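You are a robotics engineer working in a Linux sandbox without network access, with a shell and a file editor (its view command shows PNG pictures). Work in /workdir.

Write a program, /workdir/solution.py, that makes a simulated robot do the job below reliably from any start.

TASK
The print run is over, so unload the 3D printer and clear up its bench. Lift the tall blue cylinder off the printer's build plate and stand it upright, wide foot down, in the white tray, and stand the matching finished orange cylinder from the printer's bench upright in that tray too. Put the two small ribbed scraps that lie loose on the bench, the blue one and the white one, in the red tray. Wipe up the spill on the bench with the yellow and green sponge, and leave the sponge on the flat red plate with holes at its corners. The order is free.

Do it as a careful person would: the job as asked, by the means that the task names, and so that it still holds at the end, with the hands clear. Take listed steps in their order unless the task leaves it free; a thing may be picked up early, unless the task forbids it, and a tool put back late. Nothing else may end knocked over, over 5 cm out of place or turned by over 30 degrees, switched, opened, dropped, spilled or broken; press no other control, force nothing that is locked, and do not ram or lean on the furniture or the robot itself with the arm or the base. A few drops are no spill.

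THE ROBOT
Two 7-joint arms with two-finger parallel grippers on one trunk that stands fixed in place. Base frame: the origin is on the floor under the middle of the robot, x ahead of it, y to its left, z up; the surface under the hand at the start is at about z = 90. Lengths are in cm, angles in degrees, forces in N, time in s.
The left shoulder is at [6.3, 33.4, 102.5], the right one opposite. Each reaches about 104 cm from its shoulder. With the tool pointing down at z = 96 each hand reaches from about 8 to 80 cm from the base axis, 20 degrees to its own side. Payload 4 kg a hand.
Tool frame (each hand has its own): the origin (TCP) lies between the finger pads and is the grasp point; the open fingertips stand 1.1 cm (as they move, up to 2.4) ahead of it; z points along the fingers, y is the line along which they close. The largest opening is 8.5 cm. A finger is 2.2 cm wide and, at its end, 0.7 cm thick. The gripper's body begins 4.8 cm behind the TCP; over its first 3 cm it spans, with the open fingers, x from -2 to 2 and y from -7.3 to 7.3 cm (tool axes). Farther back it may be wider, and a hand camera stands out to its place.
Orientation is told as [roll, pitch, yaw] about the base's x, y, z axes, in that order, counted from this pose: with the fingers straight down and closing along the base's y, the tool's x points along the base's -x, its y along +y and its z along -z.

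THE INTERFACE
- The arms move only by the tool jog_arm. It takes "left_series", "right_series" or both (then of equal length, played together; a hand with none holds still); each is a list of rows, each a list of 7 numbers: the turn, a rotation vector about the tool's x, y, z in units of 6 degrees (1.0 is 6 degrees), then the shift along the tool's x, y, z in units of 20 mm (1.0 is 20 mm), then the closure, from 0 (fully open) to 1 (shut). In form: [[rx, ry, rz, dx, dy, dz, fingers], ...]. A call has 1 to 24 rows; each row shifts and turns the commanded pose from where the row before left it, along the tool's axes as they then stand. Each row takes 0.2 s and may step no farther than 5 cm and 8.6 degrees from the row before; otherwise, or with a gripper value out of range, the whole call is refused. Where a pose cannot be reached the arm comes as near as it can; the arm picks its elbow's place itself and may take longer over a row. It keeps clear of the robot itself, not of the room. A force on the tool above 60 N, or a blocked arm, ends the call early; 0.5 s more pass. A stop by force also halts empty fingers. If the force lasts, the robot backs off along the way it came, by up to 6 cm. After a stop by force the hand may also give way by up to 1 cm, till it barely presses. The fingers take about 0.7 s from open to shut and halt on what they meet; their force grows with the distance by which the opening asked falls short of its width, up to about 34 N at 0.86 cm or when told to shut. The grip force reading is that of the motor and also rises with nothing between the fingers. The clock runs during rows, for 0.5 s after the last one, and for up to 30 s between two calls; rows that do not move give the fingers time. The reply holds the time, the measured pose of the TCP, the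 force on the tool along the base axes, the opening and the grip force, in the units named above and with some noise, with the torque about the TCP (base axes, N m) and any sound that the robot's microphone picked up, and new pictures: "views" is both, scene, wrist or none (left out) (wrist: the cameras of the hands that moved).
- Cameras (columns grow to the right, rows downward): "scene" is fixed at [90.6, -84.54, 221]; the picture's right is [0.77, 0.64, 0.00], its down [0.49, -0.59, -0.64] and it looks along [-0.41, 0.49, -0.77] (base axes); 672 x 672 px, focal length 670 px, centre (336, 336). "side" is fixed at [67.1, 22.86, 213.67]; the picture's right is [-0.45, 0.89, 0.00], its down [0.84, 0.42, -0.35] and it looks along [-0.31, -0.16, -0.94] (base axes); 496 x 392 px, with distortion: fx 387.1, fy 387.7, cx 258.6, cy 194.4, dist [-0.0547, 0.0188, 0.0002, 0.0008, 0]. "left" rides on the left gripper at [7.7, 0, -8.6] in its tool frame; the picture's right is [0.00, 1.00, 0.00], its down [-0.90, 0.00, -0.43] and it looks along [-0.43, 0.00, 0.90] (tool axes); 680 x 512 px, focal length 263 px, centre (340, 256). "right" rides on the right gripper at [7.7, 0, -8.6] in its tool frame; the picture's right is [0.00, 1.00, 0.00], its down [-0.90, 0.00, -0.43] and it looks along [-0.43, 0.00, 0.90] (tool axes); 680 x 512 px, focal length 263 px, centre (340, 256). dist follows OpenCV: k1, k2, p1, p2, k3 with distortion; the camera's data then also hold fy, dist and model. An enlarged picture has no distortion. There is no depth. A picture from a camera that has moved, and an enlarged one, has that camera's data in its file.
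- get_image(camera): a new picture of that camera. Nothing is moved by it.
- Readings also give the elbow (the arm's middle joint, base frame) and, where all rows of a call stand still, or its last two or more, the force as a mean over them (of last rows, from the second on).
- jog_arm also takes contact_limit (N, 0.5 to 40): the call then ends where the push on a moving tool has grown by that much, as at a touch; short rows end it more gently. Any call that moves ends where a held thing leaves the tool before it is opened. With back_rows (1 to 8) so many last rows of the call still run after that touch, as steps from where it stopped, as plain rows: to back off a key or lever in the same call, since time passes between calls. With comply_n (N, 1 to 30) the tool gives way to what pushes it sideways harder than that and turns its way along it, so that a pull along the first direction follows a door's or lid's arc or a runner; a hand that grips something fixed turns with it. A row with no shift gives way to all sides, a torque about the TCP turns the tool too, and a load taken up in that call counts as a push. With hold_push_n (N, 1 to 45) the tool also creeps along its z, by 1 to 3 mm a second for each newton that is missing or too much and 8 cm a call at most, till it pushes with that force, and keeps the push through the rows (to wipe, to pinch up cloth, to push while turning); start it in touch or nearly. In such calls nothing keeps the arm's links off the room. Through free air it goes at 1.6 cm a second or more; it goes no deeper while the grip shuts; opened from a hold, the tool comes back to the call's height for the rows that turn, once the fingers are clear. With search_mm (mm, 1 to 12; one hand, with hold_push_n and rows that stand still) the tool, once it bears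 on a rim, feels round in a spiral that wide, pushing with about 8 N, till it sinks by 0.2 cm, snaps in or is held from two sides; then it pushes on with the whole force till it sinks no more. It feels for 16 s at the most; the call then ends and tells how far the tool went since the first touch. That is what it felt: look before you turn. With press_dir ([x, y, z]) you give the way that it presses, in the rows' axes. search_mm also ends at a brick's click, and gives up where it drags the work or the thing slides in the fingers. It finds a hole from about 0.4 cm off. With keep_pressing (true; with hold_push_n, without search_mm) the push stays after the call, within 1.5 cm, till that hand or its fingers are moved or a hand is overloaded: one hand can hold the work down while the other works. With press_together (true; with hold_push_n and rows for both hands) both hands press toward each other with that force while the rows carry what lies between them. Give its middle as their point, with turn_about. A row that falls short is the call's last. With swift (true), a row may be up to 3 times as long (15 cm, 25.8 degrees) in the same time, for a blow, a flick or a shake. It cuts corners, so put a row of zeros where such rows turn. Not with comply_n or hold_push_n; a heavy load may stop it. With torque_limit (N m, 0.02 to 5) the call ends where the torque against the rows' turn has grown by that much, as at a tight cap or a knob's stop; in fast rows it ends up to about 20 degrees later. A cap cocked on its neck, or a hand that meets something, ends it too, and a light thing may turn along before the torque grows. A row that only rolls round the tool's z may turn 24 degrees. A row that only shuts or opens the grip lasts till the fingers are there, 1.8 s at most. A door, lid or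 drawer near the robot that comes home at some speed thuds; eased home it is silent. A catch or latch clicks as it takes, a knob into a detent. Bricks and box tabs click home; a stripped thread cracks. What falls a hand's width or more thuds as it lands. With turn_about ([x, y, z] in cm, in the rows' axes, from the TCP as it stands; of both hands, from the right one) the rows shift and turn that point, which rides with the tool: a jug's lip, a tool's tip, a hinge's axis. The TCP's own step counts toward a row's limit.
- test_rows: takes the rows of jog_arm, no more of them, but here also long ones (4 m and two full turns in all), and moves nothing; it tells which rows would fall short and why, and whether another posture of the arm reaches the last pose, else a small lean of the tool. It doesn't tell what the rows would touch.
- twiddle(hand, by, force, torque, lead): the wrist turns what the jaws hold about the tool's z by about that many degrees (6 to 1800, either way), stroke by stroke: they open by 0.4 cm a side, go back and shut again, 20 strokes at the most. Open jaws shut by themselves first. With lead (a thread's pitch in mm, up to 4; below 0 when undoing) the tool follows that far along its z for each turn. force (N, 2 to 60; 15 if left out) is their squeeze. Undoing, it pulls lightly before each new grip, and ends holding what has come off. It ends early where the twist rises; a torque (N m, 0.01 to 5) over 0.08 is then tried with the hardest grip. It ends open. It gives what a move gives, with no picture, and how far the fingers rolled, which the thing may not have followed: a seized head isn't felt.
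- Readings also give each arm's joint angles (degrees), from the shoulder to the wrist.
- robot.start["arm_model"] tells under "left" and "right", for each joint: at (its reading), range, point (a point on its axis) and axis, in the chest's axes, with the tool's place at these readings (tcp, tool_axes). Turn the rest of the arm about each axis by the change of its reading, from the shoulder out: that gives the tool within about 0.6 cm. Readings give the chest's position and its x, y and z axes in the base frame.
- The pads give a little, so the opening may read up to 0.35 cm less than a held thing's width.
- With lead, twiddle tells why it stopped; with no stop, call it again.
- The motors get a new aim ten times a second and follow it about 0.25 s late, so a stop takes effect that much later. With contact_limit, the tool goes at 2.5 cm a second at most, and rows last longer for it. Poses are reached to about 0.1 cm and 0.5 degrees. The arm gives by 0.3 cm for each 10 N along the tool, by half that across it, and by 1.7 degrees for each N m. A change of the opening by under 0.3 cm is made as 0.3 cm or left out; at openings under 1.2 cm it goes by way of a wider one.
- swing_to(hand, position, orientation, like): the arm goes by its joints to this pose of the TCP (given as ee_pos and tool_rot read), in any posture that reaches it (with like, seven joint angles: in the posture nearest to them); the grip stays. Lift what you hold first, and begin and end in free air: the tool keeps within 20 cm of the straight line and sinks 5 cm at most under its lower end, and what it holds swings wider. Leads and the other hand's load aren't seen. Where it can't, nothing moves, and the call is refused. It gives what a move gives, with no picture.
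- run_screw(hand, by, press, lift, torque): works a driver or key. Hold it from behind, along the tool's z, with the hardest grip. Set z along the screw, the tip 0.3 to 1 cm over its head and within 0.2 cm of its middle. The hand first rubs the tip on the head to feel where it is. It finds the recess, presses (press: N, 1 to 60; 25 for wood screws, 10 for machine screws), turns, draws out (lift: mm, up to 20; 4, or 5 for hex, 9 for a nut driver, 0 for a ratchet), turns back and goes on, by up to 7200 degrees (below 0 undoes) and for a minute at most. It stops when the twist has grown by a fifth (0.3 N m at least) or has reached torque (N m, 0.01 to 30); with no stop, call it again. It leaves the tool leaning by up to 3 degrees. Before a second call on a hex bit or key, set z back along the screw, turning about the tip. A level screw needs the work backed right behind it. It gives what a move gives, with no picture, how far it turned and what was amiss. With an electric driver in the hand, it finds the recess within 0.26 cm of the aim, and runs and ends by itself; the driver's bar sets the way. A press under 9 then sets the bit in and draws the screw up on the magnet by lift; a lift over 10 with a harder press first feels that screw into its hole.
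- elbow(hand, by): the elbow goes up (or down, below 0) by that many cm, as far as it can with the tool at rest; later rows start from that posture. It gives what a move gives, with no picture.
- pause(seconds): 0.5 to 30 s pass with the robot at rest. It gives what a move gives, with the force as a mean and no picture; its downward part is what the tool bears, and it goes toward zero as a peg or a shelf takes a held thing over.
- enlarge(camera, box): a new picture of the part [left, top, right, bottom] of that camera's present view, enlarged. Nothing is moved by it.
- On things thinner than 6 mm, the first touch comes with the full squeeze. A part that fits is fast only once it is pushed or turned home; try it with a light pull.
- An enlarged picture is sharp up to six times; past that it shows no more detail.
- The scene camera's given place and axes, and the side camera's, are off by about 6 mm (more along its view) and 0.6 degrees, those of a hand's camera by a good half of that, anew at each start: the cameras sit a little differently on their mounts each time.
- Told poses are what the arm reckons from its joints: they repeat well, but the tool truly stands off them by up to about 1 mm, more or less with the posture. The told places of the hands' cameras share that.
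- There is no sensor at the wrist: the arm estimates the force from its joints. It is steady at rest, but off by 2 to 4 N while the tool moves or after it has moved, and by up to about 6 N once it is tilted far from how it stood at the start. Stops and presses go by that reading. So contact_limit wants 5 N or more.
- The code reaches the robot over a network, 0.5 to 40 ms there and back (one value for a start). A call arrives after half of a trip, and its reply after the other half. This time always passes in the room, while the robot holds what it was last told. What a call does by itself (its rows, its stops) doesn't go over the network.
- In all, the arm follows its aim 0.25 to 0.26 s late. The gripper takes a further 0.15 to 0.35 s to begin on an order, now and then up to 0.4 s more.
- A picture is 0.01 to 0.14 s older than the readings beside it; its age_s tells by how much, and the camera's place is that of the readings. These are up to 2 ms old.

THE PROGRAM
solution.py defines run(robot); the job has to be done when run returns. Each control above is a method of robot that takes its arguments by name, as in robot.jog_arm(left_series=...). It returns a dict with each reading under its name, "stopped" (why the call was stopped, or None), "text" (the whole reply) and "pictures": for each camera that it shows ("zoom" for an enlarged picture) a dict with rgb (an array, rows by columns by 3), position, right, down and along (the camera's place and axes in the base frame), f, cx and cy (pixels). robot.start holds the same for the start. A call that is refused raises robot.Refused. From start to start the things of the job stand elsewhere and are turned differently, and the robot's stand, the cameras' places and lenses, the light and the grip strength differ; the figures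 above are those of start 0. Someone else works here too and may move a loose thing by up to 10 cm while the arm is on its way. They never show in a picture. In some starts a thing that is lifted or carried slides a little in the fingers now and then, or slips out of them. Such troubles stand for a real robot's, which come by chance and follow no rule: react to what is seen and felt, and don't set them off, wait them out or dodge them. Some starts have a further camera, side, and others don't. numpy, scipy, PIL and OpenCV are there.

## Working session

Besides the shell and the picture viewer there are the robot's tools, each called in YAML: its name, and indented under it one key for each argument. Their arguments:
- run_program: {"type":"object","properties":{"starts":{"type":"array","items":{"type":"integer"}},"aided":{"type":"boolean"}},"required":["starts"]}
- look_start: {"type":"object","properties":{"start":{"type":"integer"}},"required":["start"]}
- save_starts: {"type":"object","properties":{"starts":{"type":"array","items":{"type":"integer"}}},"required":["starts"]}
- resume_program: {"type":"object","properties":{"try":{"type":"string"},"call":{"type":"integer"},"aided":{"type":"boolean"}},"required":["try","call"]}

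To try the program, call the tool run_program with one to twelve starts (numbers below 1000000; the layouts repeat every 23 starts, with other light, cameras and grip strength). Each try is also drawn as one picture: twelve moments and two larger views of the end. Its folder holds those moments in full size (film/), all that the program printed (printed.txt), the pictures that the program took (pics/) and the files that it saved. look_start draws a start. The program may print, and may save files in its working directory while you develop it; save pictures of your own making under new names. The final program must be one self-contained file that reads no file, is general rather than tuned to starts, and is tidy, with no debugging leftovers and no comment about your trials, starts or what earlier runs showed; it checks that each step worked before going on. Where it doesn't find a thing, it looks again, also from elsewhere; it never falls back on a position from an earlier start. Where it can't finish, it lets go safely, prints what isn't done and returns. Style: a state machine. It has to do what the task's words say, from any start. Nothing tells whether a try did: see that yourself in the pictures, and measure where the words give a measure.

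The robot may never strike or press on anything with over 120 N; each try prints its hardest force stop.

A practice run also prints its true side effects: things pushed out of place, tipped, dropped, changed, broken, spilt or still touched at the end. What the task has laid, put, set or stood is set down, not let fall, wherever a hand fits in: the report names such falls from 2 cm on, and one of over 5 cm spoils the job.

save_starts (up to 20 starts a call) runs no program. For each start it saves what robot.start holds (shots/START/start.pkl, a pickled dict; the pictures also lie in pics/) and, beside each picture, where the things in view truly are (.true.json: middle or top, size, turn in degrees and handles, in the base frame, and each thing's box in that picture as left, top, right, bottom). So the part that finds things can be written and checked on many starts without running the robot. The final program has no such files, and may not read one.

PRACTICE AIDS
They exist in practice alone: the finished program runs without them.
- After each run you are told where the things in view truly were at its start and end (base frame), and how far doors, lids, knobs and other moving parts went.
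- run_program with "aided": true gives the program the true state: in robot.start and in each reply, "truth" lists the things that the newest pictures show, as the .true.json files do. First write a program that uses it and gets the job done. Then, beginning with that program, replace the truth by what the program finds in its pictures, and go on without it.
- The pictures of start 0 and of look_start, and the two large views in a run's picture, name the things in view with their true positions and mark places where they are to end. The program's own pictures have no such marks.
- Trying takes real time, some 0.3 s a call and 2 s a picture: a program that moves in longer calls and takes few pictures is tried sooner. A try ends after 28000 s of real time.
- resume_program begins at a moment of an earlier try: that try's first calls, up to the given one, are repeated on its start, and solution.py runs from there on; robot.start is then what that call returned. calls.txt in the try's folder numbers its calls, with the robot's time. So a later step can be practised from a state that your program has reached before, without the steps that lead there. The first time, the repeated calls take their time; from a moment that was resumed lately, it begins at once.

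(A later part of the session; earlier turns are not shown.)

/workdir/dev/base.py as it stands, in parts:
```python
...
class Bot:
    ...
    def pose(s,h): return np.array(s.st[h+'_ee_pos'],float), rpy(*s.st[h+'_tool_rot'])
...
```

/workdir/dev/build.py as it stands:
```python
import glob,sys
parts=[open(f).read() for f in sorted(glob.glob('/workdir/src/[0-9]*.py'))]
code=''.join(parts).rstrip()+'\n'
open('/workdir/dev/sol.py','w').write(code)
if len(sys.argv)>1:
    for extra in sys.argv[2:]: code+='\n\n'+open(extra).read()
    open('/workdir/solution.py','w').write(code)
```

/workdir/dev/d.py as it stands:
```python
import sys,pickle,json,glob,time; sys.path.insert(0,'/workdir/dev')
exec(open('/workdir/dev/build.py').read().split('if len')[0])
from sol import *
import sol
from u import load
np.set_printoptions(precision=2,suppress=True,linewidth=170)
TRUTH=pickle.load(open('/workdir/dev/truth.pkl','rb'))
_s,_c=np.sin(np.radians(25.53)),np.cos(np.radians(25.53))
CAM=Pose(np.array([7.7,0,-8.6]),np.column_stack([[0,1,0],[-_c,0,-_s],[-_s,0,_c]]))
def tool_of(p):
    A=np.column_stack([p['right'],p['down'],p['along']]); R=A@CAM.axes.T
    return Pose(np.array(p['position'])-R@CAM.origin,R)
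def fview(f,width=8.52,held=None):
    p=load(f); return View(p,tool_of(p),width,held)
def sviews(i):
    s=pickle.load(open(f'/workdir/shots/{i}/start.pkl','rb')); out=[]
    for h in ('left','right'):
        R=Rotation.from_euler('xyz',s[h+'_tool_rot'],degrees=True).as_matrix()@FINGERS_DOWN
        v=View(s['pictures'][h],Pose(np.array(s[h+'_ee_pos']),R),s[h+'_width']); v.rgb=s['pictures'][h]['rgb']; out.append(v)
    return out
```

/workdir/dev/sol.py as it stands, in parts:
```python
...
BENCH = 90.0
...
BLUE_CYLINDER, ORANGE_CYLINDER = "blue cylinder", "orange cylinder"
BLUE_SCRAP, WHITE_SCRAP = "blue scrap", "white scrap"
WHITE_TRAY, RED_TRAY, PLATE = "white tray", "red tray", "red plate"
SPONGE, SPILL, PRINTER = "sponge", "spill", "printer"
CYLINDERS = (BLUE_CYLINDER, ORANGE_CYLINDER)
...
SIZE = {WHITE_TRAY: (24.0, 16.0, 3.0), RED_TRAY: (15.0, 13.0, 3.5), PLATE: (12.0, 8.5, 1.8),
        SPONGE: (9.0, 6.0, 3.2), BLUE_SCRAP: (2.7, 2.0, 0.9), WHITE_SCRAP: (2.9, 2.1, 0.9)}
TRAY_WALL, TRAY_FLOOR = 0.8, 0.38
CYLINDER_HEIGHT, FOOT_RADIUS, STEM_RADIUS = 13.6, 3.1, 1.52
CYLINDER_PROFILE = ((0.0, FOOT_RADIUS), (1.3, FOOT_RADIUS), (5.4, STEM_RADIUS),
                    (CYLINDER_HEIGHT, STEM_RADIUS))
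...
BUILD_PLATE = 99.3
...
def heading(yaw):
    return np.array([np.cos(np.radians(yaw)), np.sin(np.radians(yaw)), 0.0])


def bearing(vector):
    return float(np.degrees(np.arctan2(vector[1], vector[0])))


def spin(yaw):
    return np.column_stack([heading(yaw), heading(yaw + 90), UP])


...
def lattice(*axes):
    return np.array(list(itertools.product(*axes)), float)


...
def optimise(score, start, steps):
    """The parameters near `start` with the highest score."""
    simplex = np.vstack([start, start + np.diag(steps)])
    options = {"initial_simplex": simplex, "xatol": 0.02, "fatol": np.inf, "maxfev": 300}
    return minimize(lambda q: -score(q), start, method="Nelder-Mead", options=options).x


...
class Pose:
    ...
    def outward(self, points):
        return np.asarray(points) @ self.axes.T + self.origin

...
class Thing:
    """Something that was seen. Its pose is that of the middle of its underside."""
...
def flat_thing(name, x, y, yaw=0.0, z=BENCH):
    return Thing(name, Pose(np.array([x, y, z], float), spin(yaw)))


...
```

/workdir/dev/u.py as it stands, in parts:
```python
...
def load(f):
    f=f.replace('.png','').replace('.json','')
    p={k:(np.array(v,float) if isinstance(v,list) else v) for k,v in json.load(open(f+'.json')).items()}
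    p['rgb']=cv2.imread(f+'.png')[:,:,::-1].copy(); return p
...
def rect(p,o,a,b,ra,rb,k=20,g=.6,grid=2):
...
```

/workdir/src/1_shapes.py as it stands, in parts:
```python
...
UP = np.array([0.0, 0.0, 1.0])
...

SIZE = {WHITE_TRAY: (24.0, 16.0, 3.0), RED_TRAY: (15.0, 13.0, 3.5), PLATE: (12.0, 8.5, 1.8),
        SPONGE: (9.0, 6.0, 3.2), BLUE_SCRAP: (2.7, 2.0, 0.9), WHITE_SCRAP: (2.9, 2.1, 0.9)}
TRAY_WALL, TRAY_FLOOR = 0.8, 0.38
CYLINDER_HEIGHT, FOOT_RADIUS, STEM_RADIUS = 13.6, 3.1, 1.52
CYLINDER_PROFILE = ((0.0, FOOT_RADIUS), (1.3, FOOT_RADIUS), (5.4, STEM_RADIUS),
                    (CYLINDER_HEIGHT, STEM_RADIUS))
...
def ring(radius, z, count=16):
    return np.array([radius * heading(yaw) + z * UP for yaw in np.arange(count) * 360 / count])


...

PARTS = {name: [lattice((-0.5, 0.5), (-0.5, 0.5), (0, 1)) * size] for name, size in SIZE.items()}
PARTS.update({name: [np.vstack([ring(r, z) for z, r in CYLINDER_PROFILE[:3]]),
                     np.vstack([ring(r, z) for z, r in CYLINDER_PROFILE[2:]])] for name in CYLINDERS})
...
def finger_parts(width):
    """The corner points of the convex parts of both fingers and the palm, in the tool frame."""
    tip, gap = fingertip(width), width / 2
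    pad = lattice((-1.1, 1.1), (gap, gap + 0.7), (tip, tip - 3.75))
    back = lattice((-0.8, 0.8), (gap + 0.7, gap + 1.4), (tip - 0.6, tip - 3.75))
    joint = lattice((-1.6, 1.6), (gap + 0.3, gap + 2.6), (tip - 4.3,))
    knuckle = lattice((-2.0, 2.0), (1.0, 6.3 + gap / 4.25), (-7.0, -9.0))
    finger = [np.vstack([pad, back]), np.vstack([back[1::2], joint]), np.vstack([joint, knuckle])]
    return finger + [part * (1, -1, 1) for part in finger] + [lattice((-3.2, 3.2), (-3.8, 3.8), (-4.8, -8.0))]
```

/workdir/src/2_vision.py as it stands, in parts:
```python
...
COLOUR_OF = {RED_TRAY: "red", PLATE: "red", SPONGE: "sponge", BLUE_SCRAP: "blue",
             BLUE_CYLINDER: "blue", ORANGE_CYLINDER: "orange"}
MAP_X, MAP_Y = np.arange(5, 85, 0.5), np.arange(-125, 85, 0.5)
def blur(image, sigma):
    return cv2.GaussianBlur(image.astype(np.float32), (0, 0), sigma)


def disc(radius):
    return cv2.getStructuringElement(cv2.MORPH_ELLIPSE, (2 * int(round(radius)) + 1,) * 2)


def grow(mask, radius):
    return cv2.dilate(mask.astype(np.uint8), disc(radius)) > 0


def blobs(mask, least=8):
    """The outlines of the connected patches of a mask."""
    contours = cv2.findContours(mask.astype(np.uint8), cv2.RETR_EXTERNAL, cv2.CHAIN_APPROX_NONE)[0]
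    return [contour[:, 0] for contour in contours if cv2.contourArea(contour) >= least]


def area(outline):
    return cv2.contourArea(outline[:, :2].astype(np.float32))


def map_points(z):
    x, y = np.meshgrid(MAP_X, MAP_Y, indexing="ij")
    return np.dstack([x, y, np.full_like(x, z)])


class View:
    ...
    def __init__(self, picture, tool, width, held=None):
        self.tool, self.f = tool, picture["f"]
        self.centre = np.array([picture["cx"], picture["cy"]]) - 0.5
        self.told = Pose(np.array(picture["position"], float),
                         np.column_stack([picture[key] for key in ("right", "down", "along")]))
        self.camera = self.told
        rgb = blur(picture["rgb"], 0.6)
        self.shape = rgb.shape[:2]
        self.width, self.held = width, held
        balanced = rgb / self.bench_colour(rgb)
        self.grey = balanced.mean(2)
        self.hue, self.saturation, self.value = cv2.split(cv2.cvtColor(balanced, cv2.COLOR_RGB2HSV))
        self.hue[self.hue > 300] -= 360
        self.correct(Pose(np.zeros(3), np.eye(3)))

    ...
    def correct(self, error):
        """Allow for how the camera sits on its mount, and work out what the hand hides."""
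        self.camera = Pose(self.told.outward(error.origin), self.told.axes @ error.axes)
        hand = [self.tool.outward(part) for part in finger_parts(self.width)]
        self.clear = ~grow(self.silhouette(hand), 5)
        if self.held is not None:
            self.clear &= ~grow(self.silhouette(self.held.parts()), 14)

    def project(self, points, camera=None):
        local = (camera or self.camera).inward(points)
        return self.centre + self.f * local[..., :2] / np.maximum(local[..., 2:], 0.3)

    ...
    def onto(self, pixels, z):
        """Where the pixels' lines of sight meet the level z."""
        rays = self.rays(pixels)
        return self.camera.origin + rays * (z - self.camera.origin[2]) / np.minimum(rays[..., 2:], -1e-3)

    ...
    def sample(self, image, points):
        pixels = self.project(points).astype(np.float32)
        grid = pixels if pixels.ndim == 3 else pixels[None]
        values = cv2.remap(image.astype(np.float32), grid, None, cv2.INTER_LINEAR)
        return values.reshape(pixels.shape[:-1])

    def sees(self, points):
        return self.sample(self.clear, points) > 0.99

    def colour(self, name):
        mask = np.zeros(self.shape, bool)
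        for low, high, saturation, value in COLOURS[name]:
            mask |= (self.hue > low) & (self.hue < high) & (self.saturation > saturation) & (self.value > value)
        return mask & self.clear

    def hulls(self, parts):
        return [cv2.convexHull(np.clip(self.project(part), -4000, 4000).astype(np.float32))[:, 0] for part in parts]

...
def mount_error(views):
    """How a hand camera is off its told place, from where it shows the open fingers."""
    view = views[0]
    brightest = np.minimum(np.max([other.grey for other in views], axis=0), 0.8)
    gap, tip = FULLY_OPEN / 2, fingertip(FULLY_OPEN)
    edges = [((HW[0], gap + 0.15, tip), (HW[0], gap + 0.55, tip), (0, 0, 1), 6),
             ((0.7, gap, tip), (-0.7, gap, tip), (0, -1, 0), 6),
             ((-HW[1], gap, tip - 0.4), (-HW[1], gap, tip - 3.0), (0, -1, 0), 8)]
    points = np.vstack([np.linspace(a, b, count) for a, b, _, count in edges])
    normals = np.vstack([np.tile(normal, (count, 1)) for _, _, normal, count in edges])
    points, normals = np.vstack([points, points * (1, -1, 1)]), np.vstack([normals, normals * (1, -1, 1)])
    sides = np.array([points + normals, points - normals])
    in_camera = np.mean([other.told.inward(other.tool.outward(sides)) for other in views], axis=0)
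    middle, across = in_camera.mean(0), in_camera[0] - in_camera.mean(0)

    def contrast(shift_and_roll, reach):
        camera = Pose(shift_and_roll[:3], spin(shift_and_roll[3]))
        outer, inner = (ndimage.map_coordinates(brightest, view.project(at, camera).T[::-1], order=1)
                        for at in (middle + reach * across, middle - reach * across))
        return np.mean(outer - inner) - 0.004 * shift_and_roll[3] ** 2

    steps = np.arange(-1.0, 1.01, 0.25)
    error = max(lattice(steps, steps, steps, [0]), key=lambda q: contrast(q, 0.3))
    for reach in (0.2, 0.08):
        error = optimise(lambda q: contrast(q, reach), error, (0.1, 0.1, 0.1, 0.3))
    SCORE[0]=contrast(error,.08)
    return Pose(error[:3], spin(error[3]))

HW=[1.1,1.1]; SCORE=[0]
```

```bash
cd /workdir; python3 - <<'E'
s=open('src/2_vision.py').read()
s=s.replace("HW=[1.1,1.1]; SCORE=[0]\n","").replace("    SCORE[0]=contrast(error,.08)\n","").replace("HW[0]","0.92").replace("HW[1]","0.92")
s=s.replace('''    for reach in (0.2, 0.08):
        error = optimise(''','''    for reach in (0.25, 0.15, 0.08):
        error = optimise(''')
open('src/2_vision.py','w').write(s.rstrip()+"\n\n\n")
E
cat > src/3_finders.py <<'E'
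# ---------------------------------------------------------------------------- finding things

def fallen_cylinder(name, x, y, yaw, z=BENCH, slope=None):
    """A cylinder on its side, with its foot at (x, y) and its stem toward `yaw`."""
    if slope is None:
        slope = -np.degrees(np.arctan2(FOOT_RADIUS - STEM_RADIUS, CYLINDER_HEIGHT - CYLINDER_PROFILE[1][0]))
    axes = spin(yaw) @ Rotation.from_euler("y", 90 - slope, degrees=True).as_matrix()
    return Thing(name, Pose(np.array([x, y, z + FOOT_RADIUS]), axes))


class Patches:
    """The patches of one colour in some views, against which silhouettes are matched."""

    def __init__(self, views, colour, hidden_by=()):
        self.layers = []
        for view in views:
            known = view.clear.copy()
            for thing in hidden_by:
                known &= ~grow(view.silhouette(thing.parts()), 3)
            mask = view.colour(colour) & known
            self.layers.append((view, mask, known, (2 * blur(mask, 1.0) - 1) * known))

    def hearts(self, z, least, most):
        """The places at level z where the colour fills a circle with a radius in that range."""
        for view, mask, _, _ in self.layers:
            for outline in blobs(mask, 40):
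                patch = cv2.fillPoly(np.zeros(view.shape, np.uint8), [outline], 1)
                inside = cv2.distanceTransform(np.pad(patch, 1), cv2.DIST_L2, 3)[1:-1, 1:-1]
                pixels = np.argwhere(inside > 0.5 * inside.max())
                points = view.onto(pixels[:, ::-1], z)
                radii = inside[tuple(pixels.T)] / view.scale(points)
                if least < radii.max() < most:
                    yield points[radii > 0.9 * radii.max()].mean(0)

    def showing(self, thing):
        """The layers in which the thing is in sight."""
        silhouettes = [layer[0].silhouette(thing.parts()) for layer in self.layers]
        return [layer for layer, silhouette in zip(self.layers, silhouettes)
                if (silhouette & layer[1]).sum() > 0.25 * max(silhouette.sum(), 60)]

    @staticmethod
    def overlap(thing, layers):
        parts = thing.parts()
        return sum(weights[view.silhouette(parts)].sum() for view, _, _, weights in layers)

    def fit(self, make, start, steps):
        layers = self.showing(make(*start))
        if not layers:
            return make(*start)
        for scale in (1.0, 0.4):
            start = optimise(lambda q: self.overlap(make(*q), layers), np.array(start), np.array(steps) * scale)
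        return make(*start)

    def quality(self, thing, least_seen=0.55):
        """From 0 to 1: how well the colour fills the thing's silhouette and stops at its edge."""
        marks = []
        for view, mask, known, _ in self.showing(thing):
            parts = thing.parts()
            silhouette = view.silhouette(parts)
            whole = area(cv2.convexHull(np.vstack(view.hulls(parts)))[:, 0]) if len(parts) == 1 else \
                sum(area(hull) for hull in view.hulls(parts)) * 0.85
            seen = (silhouette & known).sum()
            if seen > least_seen * whole:
                near = grow(silhouette, min(1.5 * view.scale(thing.middle), 20))
                marks.append((mask & silhouette).sum() / (seen + (mask & near & ~silhouette).sum()))
        return float(np.mean(sorted(marks)[-2:])) if marks else 0.0


def distinct(points, apart):
    kept = []
    for point in points:
        if all(np.linalg.norm(point - other) > apart for other in kept):
            kept.append(point)
    return kept


def best_match(patches, candidates, good_enough):
    marked = [(patches.quality(thing), thing) for thing in candidates]
    mark, thing = max(marked, key=lambda pair: pair[0], default=(0, None))
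    LOG.append(mark)
    return thing if mark > good_enough else None

LOG=[]

def find_box(name, views, bench):
    """The red tray, the plate or the sponge."""
    hiding = {PLATE: (RED_TRAY, SPONGE)}.get(name, ())
    patches = Patches(views, COLOUR_OF[name], bench.known(*hiding))
    _, width, height = SIZE[name]
    candidates = []
    for heart in distinct(patches.hearts(BENCH + height, 0.1 * width if name == PLATE else 0.33 * width, 0.8 * width), 3):
        if not bench.in_work_area(heart):
            continue
        floor = bench.floor_at(heart, name)

        def make(x, y, turn):
            return flat_thing(name, x, y, 10 * turn, floor)
        layers = patches.showing(make(*heart[:2], 0)) or patches.layers
        turn = max(np.arange(0, 18, 1.5), key=lambda turn: patches.overlap(make(*heart[:2], turn), layers))
        candidates.append(patches.fit(make, (*heart[:2], turn), (1.5, 1.5, 1.0)))
    return best_match(patches, candidates, 0.72)


def find_cylinder(name, views, bench):
    patches = Patches(views, COLOUR_OF[name])
    standing, fallen = [], []
    for level in (BENCH, BUILD_PLATE):
        for heart in distinct(patches.hearts(level + 2, 1.4, 4.5), 3):
            floor = bench.floor_at(heart, name)
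            if abs(floor - level) > 3 or (level == BENCH and not bench.in_work_area(heart)):
                continue
            standing.append(patches.fit(lambda x, y: flat_thing(name, x, y, 0, floor), heart[:2], (1.2, 1.2)))
            fallen.append((heart, floor))
    found = best_match(patches, standing, 0.7)
    if found is not None:
        return found
    candidates = []
    for heart, floor in fallen:
        def make(x, y, turn):
            return fallen_cylinder(name, x, y, 10 * turn, floor)
        starts = [(*(heart - 2 * heading(10 * turn))[:2], turn) for turn in range(0, 36, 2)]
        start = max(starts, key=lambda q: patches.overlap(make(*q), patches.layers))
        candidates.append(patches.fit(make, start, (1.2, 1.2, 1.0)))
    return best_match(patches, candidates, 0.65)


def rim_points(inset):
    """Points along the four sides of the white tray, so far inside its outer edge."""
    length, width, height = SIZE[WHITE_TRAY]
    along = np.linspace(-1, 1, 14)
    x, y = length / 2 - inset, width / 2 - inset
    return np.array([lattice(along * (length / 2 - 2), [side * y], [height]) for side in (1, -1)]
                    + [lattice([side * x], along * (width / 2 - 2), [height]) for side in (1, -1)])


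def find_white_tray(views, bench):
    """The white tray shows by its rim, a pale line with darker walls and shadow on both sides."""
    height = SIZE[WHITE_TRAY][2]
    grid = map_points(BENCH + height)
    pale = [np.minimum(view.grey, 1.5) * (view.saturation < 0.25) for view in views]
    ridges, seen = np.zeros(grid.shape[:2], np.float32), np.zeros(grid.shape[:2], np.float32)
    for view, image in zip(views, pale):
        flat, clear = view.sample(image, grid), view.sees(grid)
        ridge = cv2.morphologyEx(flat, cv2.MORPH_TOPHAT, disc(2)) * (flat > 0.6)
        ridges += np.minimum(ridge, 0.15) * clear
        seen += clear
    ridges = blur(ridges / np.maximum(seen, 1), 0.8) * bench.in_work_area(grid)
    peaks = []
    for yaw in range(0, 180, 4):
        kernel = np.zeros((61, 61), np.float32)
        corners = lattice((-1, 1), (-1, 1), [0])[[0, 1, 3, 2]] * (np.array(SIZE[WHITE_TRAY]) - TRAY_WALL) / 2
        cv2.polylines(kernel, [np.round((corners @ spin(yaw).T)[:, 1::-1] * 32 + 480).astype(np.int32)], True, 1.0, shift=4)
        response = cv2.filter2D(ridges, -1, kernel / kernel.sum(), borderType=cv2.BORDER_CONSTANT)
        row, column = np.unravel_index(response.argmax(), response.shape)
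        peaks.append((response.max(), MAP_X[row], MAP_Y[column], yaw / 10))
    bands = np.array([rim_points(inset) for inset in (-0.3, TRAY_WALL / 2, TRAY_WALL + 0.3)])

    def ridge_along_rim(q, steps):
        points = flat_thing(WHITE_TRAY, q[0], q[1], 10 * q[2]).pose.outward(bands).reshape(3, -1, 3)
        total = count = 0
        for view, image, clear in steps:
            outer, rim, inner = view.sample(image, points)
            weight = (view.sample(clear, points).min(0) > 0.99) * view.scale(points[1])
            total, count = total + weight * np.clip(2 * rim - outer - inner, -0.3, 0.6), count + weight
        return total.reshape(4, -1), count.reshape(4, -1)

    layers = [(view, image.astype(np.float32), view.clear.astype(np.float32)) for view, image in zip(views, pale)]
    q = optimise(lambda q: ridge_along_rim(q, layers)[0].sum(), np.array(max(peaks)[1:]), (0.3, 0.3, 0.15))
    total, count = ridge_along_rim(q, layers)
    in_sight, on_rim = count > 0, total > 0.06 * count
    LOG.append((round(max(peaks)[0],3),in_sight.mean().round(2), (on_rim.sum() / max(in_sight.sum(),1)).round(2), on_rim.sum(1)))
    if in_sight.mean() < 0.5 or on_rim.sum() < 0.7 * in_sight.sum() or np.sort(on_rim.sum(1))[1] < 4:
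        return None
    return flat_thing(WHITE_TRAY, q[0], q[1], 10 * q[2])


E
cat >> dev/d.py <<'E'
TN={BLUE_CYLINDER:'blue cylinder',ORANGE_CYLINDER:'printed cylinder',WHITE_TRAY:'finished parts tray',RED_TRAY:'scrap tray',PLATE:'printed base plate',SPONGE:'sponge',BLUE_SCRAP:'blue scrap',WHITE_SCRAP:'white scrap'}
def err(t,lay):
    T=TRUTH[lay%23][TN[t.name]]; e=t.pose.origin[:2]-T['centre'][:2]
    y=T.get('yaw')
    if t.name==SPONGE:
        c=np.array(T['corners']); y=bearing(c[1]-c[0]) if np.linalg.norm((c[1]-c[0])[:2])>7.5 else bearing(c[2]-c[1])
    return np.r_[e,0 if t.name in CYLINDERS else (t.yaw-y+90)%180-90]
E
cat > dev/t1.py <<'E'
from d import *
class B:
    def __init__(s,l): s.t={}; s.p=TRUTH[l]['blue cylinder']['centre']
    def known(s,*n): return [s.t[k] for k in n if s.t.get(k)]
    def in_work_area(s,p): return p[...,0]<s.p[0]-19
    def floor_at(s,p,n): return 99.3 if np.abs(p[:2]-s.p[:2]).max()<8 else 90.
import collections
R=collections.defaultdict(list); t0=time.time()
for i in range(43):
    vs=sviews(i); b=B(i%23)
    for v in vs:
        e=mount_error([v])
        if np.abs(e.origin).max()<1.0: v.correct(e)
    line=f'{i:2d}'
    for n,f in ((RED_TRAY,find_box),(SPONGE,find_box),(PLATE,find_box),(ORANGE_CYLINDER,find_cylinder),(WHITE_TRAY,lambda n,v,b:find_white_tray(v,b))):
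        sol.LOG.clear(); t=b.t[n]=f(n,vs,b)
        m=sol.LOG[-1]; m=round(m,2) if n!=WHITE_TRAY else '%.3f %.2f %.2f %s'%m
        line+=' | '+('%5.1f%5.1f%4.0f'%tuple(err(t,i)) if t else '      --      ')+f' {m}'+('' if not t or t.upright else 'F')
        if t: R[n].append(err(t,i))
    print(line)
for n in R: print(n,len(R[n]),np.median(R[n],0),np.std(R[n],0))
print(time.time()-t0)
E
python3 dev/t1.py
```

```text
 0 |   0.0  0.3   1 0.89 |  -0.4  0.0  -0 0.9 |  -0.3  0.0  -0 0.96 |   0.2  2.3   0 0.86F |   0.4 -0.1  -0 0.068 1.00 0.75 [ 0 14 14 14]
 1 |   0.4  0.2  -0 0.92 |  -0.1  0.2   0 0.95 |   0.1  0.1  -0 0.96 |  -0.2  0.3   0 0.89 |       --       0.068 1.00 0.50 [14  0  0 14]
 2 |   0.2  0.0   0 0.93 |   0.0 -0.2  -1 0.94 |   0.0 -0.2  -2 0.92 |  -0.2 -0.3   0 0.87 |       --       0.062 1.00 0.50 [ 0 14 14  0]
 3 |   0.5  0.3   1 0.88 |   0.1 -0.2  -0 0.93 |   0.1 -0.0   0 0.94 |  -0.3 -0.3   0 0.9 |       --       0.067 1.00 0.48 [ 7  6 14  0]
 4 |   1.6  0.6 -89 0.82 |  -0.0  0.1  -0 0.89 |  -0.1 -0.2  -0 0.94 |  -0.4 -0.1   0 0.85 |       --       0.061 1.00 0.61 [14  5  1 14]
 5 |   0.1  0.5   1 0.91 |  -0.3  0.4   1 0.94 |  -0.4  0.3  -0 0.93 |   0.4 -0.4   0 0.87 |       --       0.066 1.00 0.50 [ 0 14 14  0]
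 6 |   0.4  0.3   0 0.92 |  -0.3 -0.0  -1 0.93 |  -0.1  0.1   1 0.91 |   0.1  2.5   0 0.88F |       --       0.066 1.00 0.50 [ 0 14  0 14]
 7 |   0.3  0.2   1 0.91 |  -0.6 -0.1  -1 0.96 |  -0.3 -0.0   0 0.93 |  -0.1 -0.1   0 0.91 |       --       0.066 1.00 0.50 [ 0 14  0 14]
 8 |  -0.1  0.8   1 0.85 |  -0.3  0.4   0 0.95 |  -0.1  0.4   1 0.95 |  -0.5  2.1   0 0.87F |       --       0.059 1.00 0.50 [ 0 14 14  0]
 9 |   0.4  0.4   0 0.91 |  -0.1 -0.0  -0 0.93 |  -0.0  0.2   1 0.94 |   0.1  0.6   0 0.84 |       --       0.066 1.00 0.50 [14  0 14  0]
10 |  -0.5 -1.1   1 0.82 |  -0.5 -1.9   1 0.95 |  -0.6 -1.5  -0 0.85 |  -0.2  0.2   0 0.85 |       --       0.046 1.00 0.34 [2 6 6 5]
11 |  -0.0  0.5  -2 0.87 |  -0.4  0.2   0 0.94 |  -0.2  0.2   0 0.93 |  -0.6 -0.0   0 0.9 |       --       0.066 1.00 0.50 [ 0 14 14  0]
12 |   0.2  0.4   1 0.9 |   0.1  0.1   0 0.96 |  -0.0  0.2  -3 0.92 |   0.3  0.1   0 0.84 |       --       0.068 1.00 0.50 [ 0 14 14  0]
13 |   0.5  0.3   0 0.92 |  -0.0 -0.2  -0 0.94 |   0.1 -0.1  -0 0.95 |  -0.2 -0.3   0 0.92 |       --       0.068 1.00 0.50 [14  0 14  0]
14 |   0.0  1.0   3 0.84 |   0.5  1.0  -0 0.95 |   0.2  0.6  -1 0.9 |       --       0.0 |   0.3 -0.3   1 0.073 1.00 0.75 [14 14  0 14]
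15 |   0.6 -0.4  -1 0.91 |  -0.1 -0.0   0 0.96 |  -0.1 -0.0   0 0.95 |  -0.3  0.2   0 0.84 |       --       0.056 0.79 0.57 [ 0 11  0 14]
16 |   0.3  0.4   1 0.91 |  -0.1  0.0  -1 0.93 |  -0.1  0.0  -0 0.93 |   0.2 -0.1   0 0.87 |       --       0.063 1.00 0.50 [ 0 14  0 14]
17 |   0.1  0.1   0 0.91 |  -0.2 -0.0   0 0.94 |   0.0 -0.1  -1 0.95 |       --       0 |       --       0.073 0.95 0.53 [11  1  2 14]
18 |  -0.3  0.1   1 0.92 |  -0.6  0.3  -1 0.95 |  -0.5  0.3  -0 0.97 |   0.3 -0.5   0 0.87 |       --       0.066 0.89 0.66 [ 6 14 13  0]
19 |  -1.0 -0.4  -2 0.85 |  -0.1 -0.2   0 0.95 |  -0.7 -0.3  -2 0.88 |       --       0.0 |   0.9 -0.0  -0 0.072 1.00 0.73 [ 0 14 13 14]
20 |   0.1 -0.2   2 0.85 |  -0.6 -0.2   1 0.96 |  -0.4 -0.0   1 0.97 |  -0.4 -0.0   0 0.89 |   0.4 -0.4   1 0.058 1.00 0.75 [14 14 14  0]
21 |   0.5  0.2   0 0.9 |  -0.3  0.2  -0 0.91 |  -0.1  0.1   0 0.93 |  -0.4 -0.5   0 0.86 |       --       0.059 1.00 0.50 [ 0 14 14  0]
22 |   0.1  0.4   0 0.91 |  -0.1  0.0   0 0.96 |       --       0.0 |  -0.3 -0.4   0 0.92 |       --       0.058 1.00 0.50 [ 0 14 14  0]
23 |  -0.1  0.6   0 0.84 |  -0.4  0.2  -1 0.93 |  -0.2  0.4  -0 0.96 |  -0.4  2.1   0 0.95F |   0.0  0.3   0 0.064 0.95 0.79 [ 0 14 14 14]
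24 |   0.2  0.5  -0 0.92 |  -0.2  0.4   1 0.94 |   0.0  0.4   1 0.93 |  -0.1 -0.4   0 0.88 |       --       0.061 1.00 0.50 [ 0 14 14  0]
25 |   0.2  0.3   0 0.91 |  -0.3  0.1   1 0.95 |  -0.2  0.2   1 0.93 |  -0.1 -0.3   0 0.92 |       --       0.057 1.00 0.50 [ 0 14 14  0]
26 |   0.5  0.1   0 0.91 |   0.1 -0.1  -0 0.95 |   0.1 -0.3  -1 0.93 |   1.1 -0.9   0 0.91 |   0.6  0.2  -0 0.066 1.00 0.75 [14 14 14  0]
27 |   0.8  0.0   2 0.89 |   0.2 -0.1  -0 0.83 |  -0.2  0.3  -1 0.93 |   0.2  0.2   0 0.82 |   0.3  0.1  -0 0.071 1.00 0.88 [12 14 14  9]
28 |   0.2  0.1   2 0.92 |  -0.1 -0.1   1 0.92 |  -0.4 -0.1   0 0.93 |   0.8 -0.2   0 0.87 |       --       0.067 1.00 0.62 [ 0 14  7 14]
29 |   0.2  0.3   1 0.91 |   0.0  0.2  -0 0.95 |   0.2  0.2  -0 0.94 |       --       0.0 |       --       0.061 1.00 0.50 [ 0 14 14  0]
30 |   0.6  0.4   1 0.89 |  -0.3 -0.1  -1 0.95 |  -0.2 -0.1  -0 0.93 |   0.0 -0.7   0 0.93 |       --       0.061 1.00 0.45 [ 6  6  0 13]
31 |   0.5  0.9  -0 0.81 |   0.8  0.8  -1 0.94 |   0.5  0.6  -0 0.85 |  -1.7  1.9   0 0.89F |       --       0.056 1.00 0.50 [5 6 8 9]
32 |   0.5  0.4   0 0.9 |  -0.3  0.4  -0 0.94 |   0.0  0.4  -0 0.93 |  -0.1  0.3   0 0.83 |       --       0.064 1.00 0.54 [ 2 14 14  0]
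33 |  -0.1  0.4  -0 0.89 |  -0.2 -0.1  -0 0.94 |  -0.2 -0.1  -1 0.91 |  -0.3  0.0   0 0.85 |  -0.4  0.4   0 0.065 1.00 0.75 [14 14  0 14]
34 |   0.0 -0.0  -1 0.91 |  -0.2 -0.0   1 0.94 |  -0.2 -0.1   0 0.94 |  -0.1 -0.2   0 0.91 |       --       0.075 1.00 0.50 [ 0 14 14  0]
35 |   0.2  0.3   0 0.92 |  -0.2  0.0   1 0.95 |  -0.2  0.1   1 0.94 |  -0.3  0.3   0 0.86 |       --       0.068 1.00 0.50 [ 0 14  0 14]
36 |   0.4  0.4   0 0.92 |  -0.2  0.1  -0 0.9 |   0.1  0.1  -0 0.93 |  -0.1 -0.1   0 0.83 |       --       0.072 1.00 0.50 [ 0 14 14  0]
37 |   0.1  0.3  -0 0.87 |  -0.1 -0.0   1 0.96 |  -0.0 -0.0  -1 0.94 |       --       0.0 |       --       0.063 0.93 0.52 [ 0 14 13  0]
38 |   0.5 -0.1  -0 0.93 |  -0.2  0.1  -0 0.94 |   0.0  0.2   1 0.97 |  -0.2  0.2   0 0.81 |       --       0.047 0.66 0.65 [ 4  7  0 13]
39 |   0.4  0.6   1 0.92 |  -0.1  0.2   1 0.92 |  -0.0  0.3   1 0.94 |   0.5  0.0   0 0.87 |       --       0.067 1.00 0.50 [ 0 14 14  0]
40 |   0.4  0.5   1 0.88 |  -0.2 -0.2   0 0.95 |   0.0  0.1   1 0.94 |   0.2  2.3   0 0.89F |       --       0.075 1.00 0.50 [ 0 14  0 14]
41 |   0.2  0.9   5 0.81 |  -0.0  0.1   1 0.95 |  -0.1  0.3   0 0.97 |  -1.1  0.0   0 0.92 |   0.3  0.3   0 0.061 0.96 0.78 [ 0 14 14 14]
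42 |  -1.7 -1.0  -2 0.8 |  -0.3 -0.2   1 0.92 |  -1.0 -0.6  -1 0.86 |       --       0.0 |       --       0.075 1.00 0.50 [ 0 14 14  0]
red tray 43 [0.23 0.31 0.37] [ 0.47  0.42 13.56]
sponge 43 [-0.16  0.04 -0.02] [0.26 0.39 0.64]
red plate 42 [-0.09  0.11 -0.05] [0.26 0.34 0.89]
orange cylinder 37 [-0.13 -0.01  0.  ] [0.47 0.91 0.  ]
white tray 9 [0.32 0.06 0.03] [0.33 0.27 0.45]
19.894259691238403
```

```bash
cd /workdir; cat > dev/t2.py <<'E'
from d import *
from u import rect
o=[]
for r,f,lay in (('008_start49','010_right',3),('008_start63','010_right',17),('008_start49','017_left',3),('008_start63','017_left',17)):
    h=f[4:]; vs=[fview(g) for g in sorted(glob.glob(f'runs/{r}/pics/*_{h}.png'))][:8]; e=mount_error(vs)
    v=fview(f'runs/{r}/pics/{f}'); v.correct(e); p=load(f'runs/{r}/pics/{f}')
    p.update(position=v.camera.origin,right=v.camera.axes[:,0],down=v.camera.axes[:,1],along=v.camera.axes[:,2],cx=339.5,cy=255.5)
    n,z=('finished parts tray',93) if h=='right' else ('scrap tray',93.5)
    T=TRUTH[lay][n]; y=T['yaw']
    print(v.camera.origin,T['centre'],y)
    o.append(rect(p,(*T['centre'][:2],z),heading(y),heading(y-90),(-15,15),(-11,11),k=24,g=1.0,grid=2))
cv2.imwrite('dev/m1.png',np.vstack([np.hstack(o[:2]),np.hstack(o[2:])]))
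E
python3 dev/t2.py
```

```text
[ 27.54 -14.49 134.22] [29.7, -14.8, 91.5] 74.0
[ 26.9  -14.07 133.86] [30.3, -4.7, 91.5] 138.0
[ 34.13  22.13 124.85] [47.3, 14.9, 91.7] 86.0
[ 35.07  29.84 125.52] [43.7, 22.8, 91.7] 7.0
```

View /workdir/dev/m1.png

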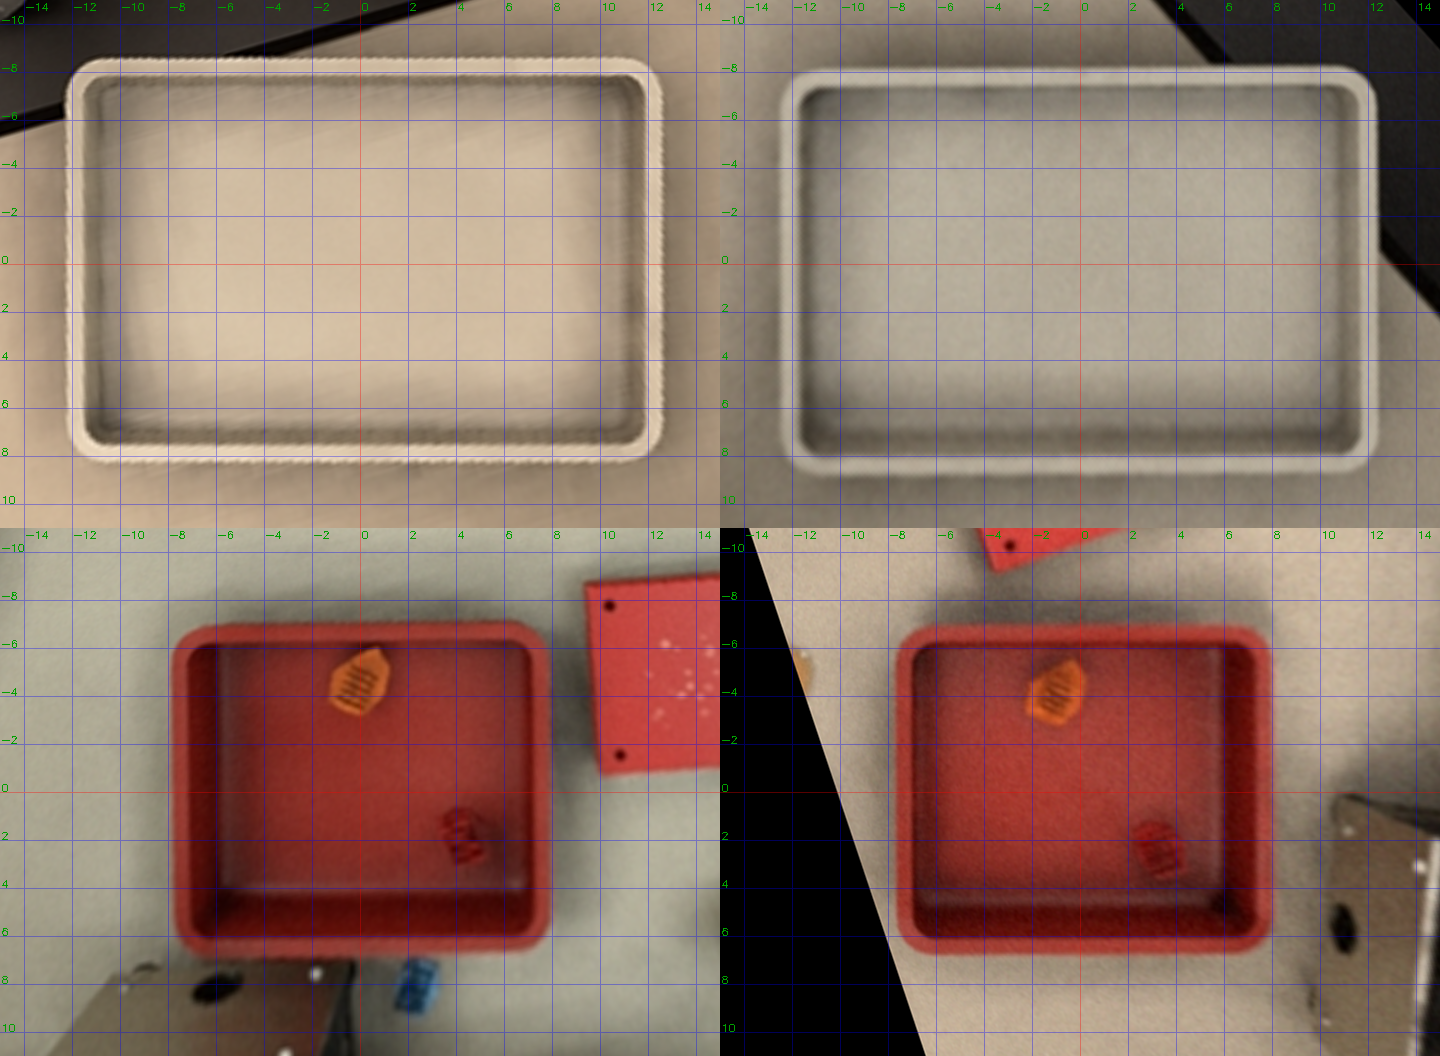

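```bash
cd /workdir; python3 - <<'E'
s=open('src/1_shapes.py').read()
s=s.replace("WHITE_TRAY: (24.0, 16.0, 3.0), RED_TRAY: (15.0, 13.0, 3.5)","WHITE_TRAY: (24.8, 16.8, 3.0), RED_TRAY: (15.7, 13.7, 3.5)")
s=s.replace("TRAY_WALL, TRAY_FLOOR = 0.8, 0.38","TRAY_RIM, TRAY_WALL, TRAY_FLOOR = 0.75, 1.2, 0.38")
s=s.replace('''PARTS = {name: [lattice((-0.5, 0.5), (-0.5, 0.5), (0, 1)) * size] for name, size in SIZE.items()}
''','''def rounded_box(size, corner=0.0, taper=0.0):
    """The corner points of a box that is narrower by `taper` all round at its bottom."""
    arc = ring(corner, 0, 12)
    return np.vstack([arc + np.sign(arc + 1e-6 * arc[:, [1, 0, 2]] * (-1, 1, 0)) * (np.array(size) / 2 - corner - inset)
                      + z * UP for inset, z in ((taper, 0), (0, size[2]))])


PARTS = {name: [lattice((-0.5, 0.5), (-0.5, 0.5), (0, 1)) * size] for name, size in SIZE.items()}
''')
s=s.replace('''def rounded_box(size, corner=0.0, taper=0.0):
    """The corner points of a box that is narrower by `taper` all round at its bottom."""
    arc = ring(corner, 0, 12)
    return np.vstack([arc + np.sign(arc + 1e-6 * arc[:, [1, 0, 2]] * (-1, 1, 0)) * (np.array(size) / 2 - corner - inset)
                      + z * UP for inset, z in ((taper, 0), (0, size[2]))])


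PARTS = {name: [lattice((-0.5, 0.5), (-0.5, 0.5), (0, 1)) * size] for name, size in SIZE.items()}
''','''def rounded_box(size, corner=0.1, taper=0.0):
    """The corner points of a box that is narrower by `taper` all round at its bottom."""
    arc = np.array([corner * heading(yaw) for yaw in range(15, 360, 30)])
    return np.vstack([arc + np.sign(arc) * (np.array(size) / 2 - corner - inset) + z * UP
                      for inset, z in ((taper, 0), (0, size[2]))])


PARTS = {name: [rounded_box(size, *{RED_TRAY: (1.6, 1.0), SPONGE: (0.6,)}.get(name, ()))]
         for name, size in SIZE.items()}
''')
open('src/1_shapes.py','w').write(s)
s=open('src/3_finders.py').read()
s=s.replace("- TRAY_WALL) / 2","- TRAY_RIM) / 2").replace("(-0.3, TRAY_WALL / 2, TRAY_WALL + 0.3)","(-0.3, TRAY_RIM / 2, TRAY_RIM + 0.3)")
open('src/3_finders.py','w').write(s)
E
cat > dev/t2.py <<'E'
from d import *
V={}
for r,l in (('008_start49',3),('008_start63',17)):
    for h in ('left','right'):
        vs=[fview(g) for g in sorted(glob.glob(f'runs/{r}/pics/*_{h}.png'))]; e=mount_error(vs[:8])
        for v in vs: v.correct(e)
        V[l,h]=vs
def run(name,params,setter,z):
    sets=[]
    for (l,h),vs in V.items():
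        T=TRUTH[l][TN[name]]; P=Patches(vs,COLOUR_OF[name]); y=T.get('yaw')
        if name==SPONGE:
            c=np.array(T['corners']); y=bearing(c[1]-c[0]) if np.linalg.norm((c[1]-c[0])[:2])>7.5 else bearing(c[2]-c[1])
        t=flat_thing(name,*T['centre'][:2],y,z)
        for L in P.showing(t)[:6]: sets.append((Patches.__new__(Patches),L,t,l))
    def sc(q):
        setter(q); return sum(Patches.overlap(t,[L])/L[0].scale(t.middle) for _,L,t,l in sets)
    q=np.array(params,float)
    for it in range(3):
        setter(q); E=[]
        for i,(P,L,t,l) in enumerate(sets):
            P.layers=[L]; t=P.fit(lambda x,y,a:flat_thing(name,x,y,10*a,z),(*t.pose.origin[:2],t.yaw/10),(.3,.3,.2)); sets[i]=(P,L,t,l); E.append(err(t,l))
        q=optimise(sc,q,np.full(len(q),.2))
    print(name,len(sets),q,np.median(E,0),np.std(E,0))
def s1(q): PARTS[RED_TRAY]=[rounded_box((q[0],q[1],3.5),q[2],q[3])]
run(RED_TRAY,(15.7,13.7,1.6,1.0),s1,90)
def s2(q): PARTS[SPONGE]=[rounded_box((q[0],q[1],3.2),q[2])]
run(SPONGE,(9,6,.6),s2,90)
for n,z in ((ORANGE_CYLINDER,90),(BLUE_CYLINDER,99.3)):
    def s3(q):
        pr=((0,q[0]),(q[1],q[0]),(q[2],q[3]),(q[4],q[3]))
        PARTS[n]=[np.vstack([ring(r,z) for z,r in pr[:3]]),np.vstack([ring(r,z) for z,r in pr[2:]])]
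    run(n,(3.1,1.3,5.4,1.52,13.6),s3,z)
E
python3 dev/t2.py
```

```text
red tray 24 [15.79 13.77  1.63  0.93] [-0.02  0.23  0.24] [0.16 0.21 0.51]
sponge 13 [9.  6.  0.6] [-0.13  0.02  0.16] [0.08 0.2  0.46]
orange cylinder 9 [ 2.85  1.54  5.16  1.4  13.42] [0.13 0.22 0.  ] [0.2  0.21 0.  ]
blue cylinder 9 [ 2.69  1.1   4.68  1.44 14.34] [1.35 0.54 0.  ] [0.71 0.52 0.  ]
```

```bash
cd /workdir; cat > dev/t2.py <<'E'
from d import *
o=[]
for r,l in (('008_start49',3),('008_start63',17)):
    for h in ('left','right'):
        fs=sorted(glob.glob(f'runs/{r}/pics/*_{h}.png')); vs=[fview(g) for g in fs]; e=mount_error(vs[:8])
        for v,f in zip(vs,fs):
            v.correct(e)
            t=flat_thing(BLUE_CYLINDER,*TRUTH[l]['blue cylinder']['centre'][:2],0,99.3)
            if not Patches([v],'blue').showing(t): continue
            c=v.project(t.middle).astype(int); k=3
            im=load(f)['rgb'][:,:,::-1]; im=(255*(im/255.)**.6).astype('uint8')
            def crop(a): return cv2.resize(cv2.getRectSubPix(a,(70,130),tuple(map(float,c))),None,fx=k,fy=k,interpolation=cv2.INTER_NEAREST)
            im=crop(im)
            for m,col in ((v.silhouette(t.parts()),(0,0,255)),(v.colour('blue'),(0,255,0))):
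                cv2.drawContours(im,cv2.findContours(crop(m.astype('uint8')),cv2.RETR_LIST,cv2.CHAIN_APPROX_NONE)[0],-1,col,1)
            o.append(im)
while len(o)%7: o.append(o[0]*0)
cv2.imwrite('dev/m1.png',np.vstack([np.hstack(o[i:i+7]) for i in range(0,len(o),7)]))
E
python3 dev/t2.py
```

```text
(no output)
```

View /workdir/dev/m1.png

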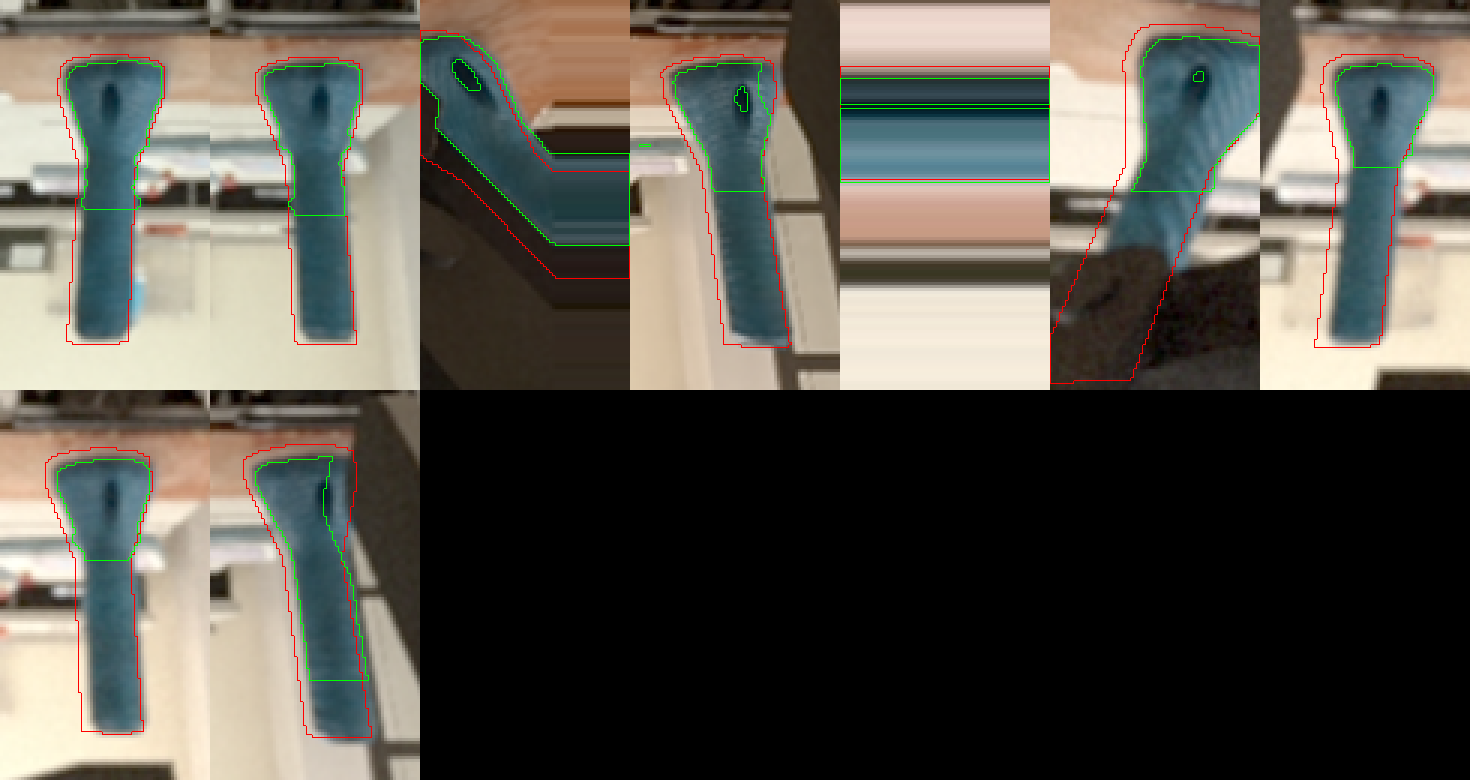

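```bash
cd /workdir; python3 - <<'E'
s=open('src/1_shapes.py').read()
s=s.replace('''    return finger + [part * (1, -1, 1) for part in finger] + [lattice((-3.2, 3.2), (-3.8, 3.8), (-4.8, -8.0))]''','''    palm = np.vstack([lattice((-1.2, 1.2), (-3.2, 3.2), (-4.8,)), lattice((-3.2, 3.2), (-3.8, 3.8), (-7.5,))])
    return finger + [part * (1, -1, 1) for part in finger] + [palm]''')
s=s.replace("13.6, 3.1, 1.52","13.6, 3.05, 1.5").replace("(1.3, FOOT_RADIUS), (5.4,","(1.2, FOOT_RADIUS), (5.1,")
open('src/1_shapes.py','w').write(s)
s=open('src/2_vision.py').read()
s=s.replace("        self.grey = balanced.mean(2)\n","        self.rgb, self.grey = balanced, balanced.mean(2)\n")
open('src/2_vision.py','w').write(s)
s=open('dev/d.py').read()
s=s.replace("v.rgb=s['pictures'][h]['rgb']; ","")
open('dev/d.py','w').write(s)
E
cat > dev/t2.py <<'E'
from d import *
o=[]
for i in range(43):
    v=sviews(i)[1]; c=np.array(TRUTH[i%23]['white scrap']['centre'])
    if not v.sees(c[None])[0]: continue
    uv=v.project(c); a=cv2.getRectSubPix(v.rgb.astype('float32'),(44,44),tuple(map(float,uv)))
    g=np.clip(a[:,:,::-1]*190,0,255).astype('uint8'); b=(a[...,2]-a[...,0])/a.mean(2); b=np.clip(128+(blur(b,1)-np.median(b))*900,0,255).astype('uint8')
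    im=cv2.resize(np.vstack([g,cv2.cvtColor(b,cv2.COLOR_GRAY2BGR)]),None,fx=3,fy=3,interpolation=cv2.INTER_CUBIC); cv2.putText(im,str(i),(2,12),0,.45,(0,0,255),1); o.append(im)
while len(o)%11: o.append(o[0]*0)
cv2.imwrite('dev/m1.png',np.vstack([np.hstack(o[i:i+11]) for i in range(0,len(o),11)]))
E
python3 dev/t2.py
```

```text
(no output)
```

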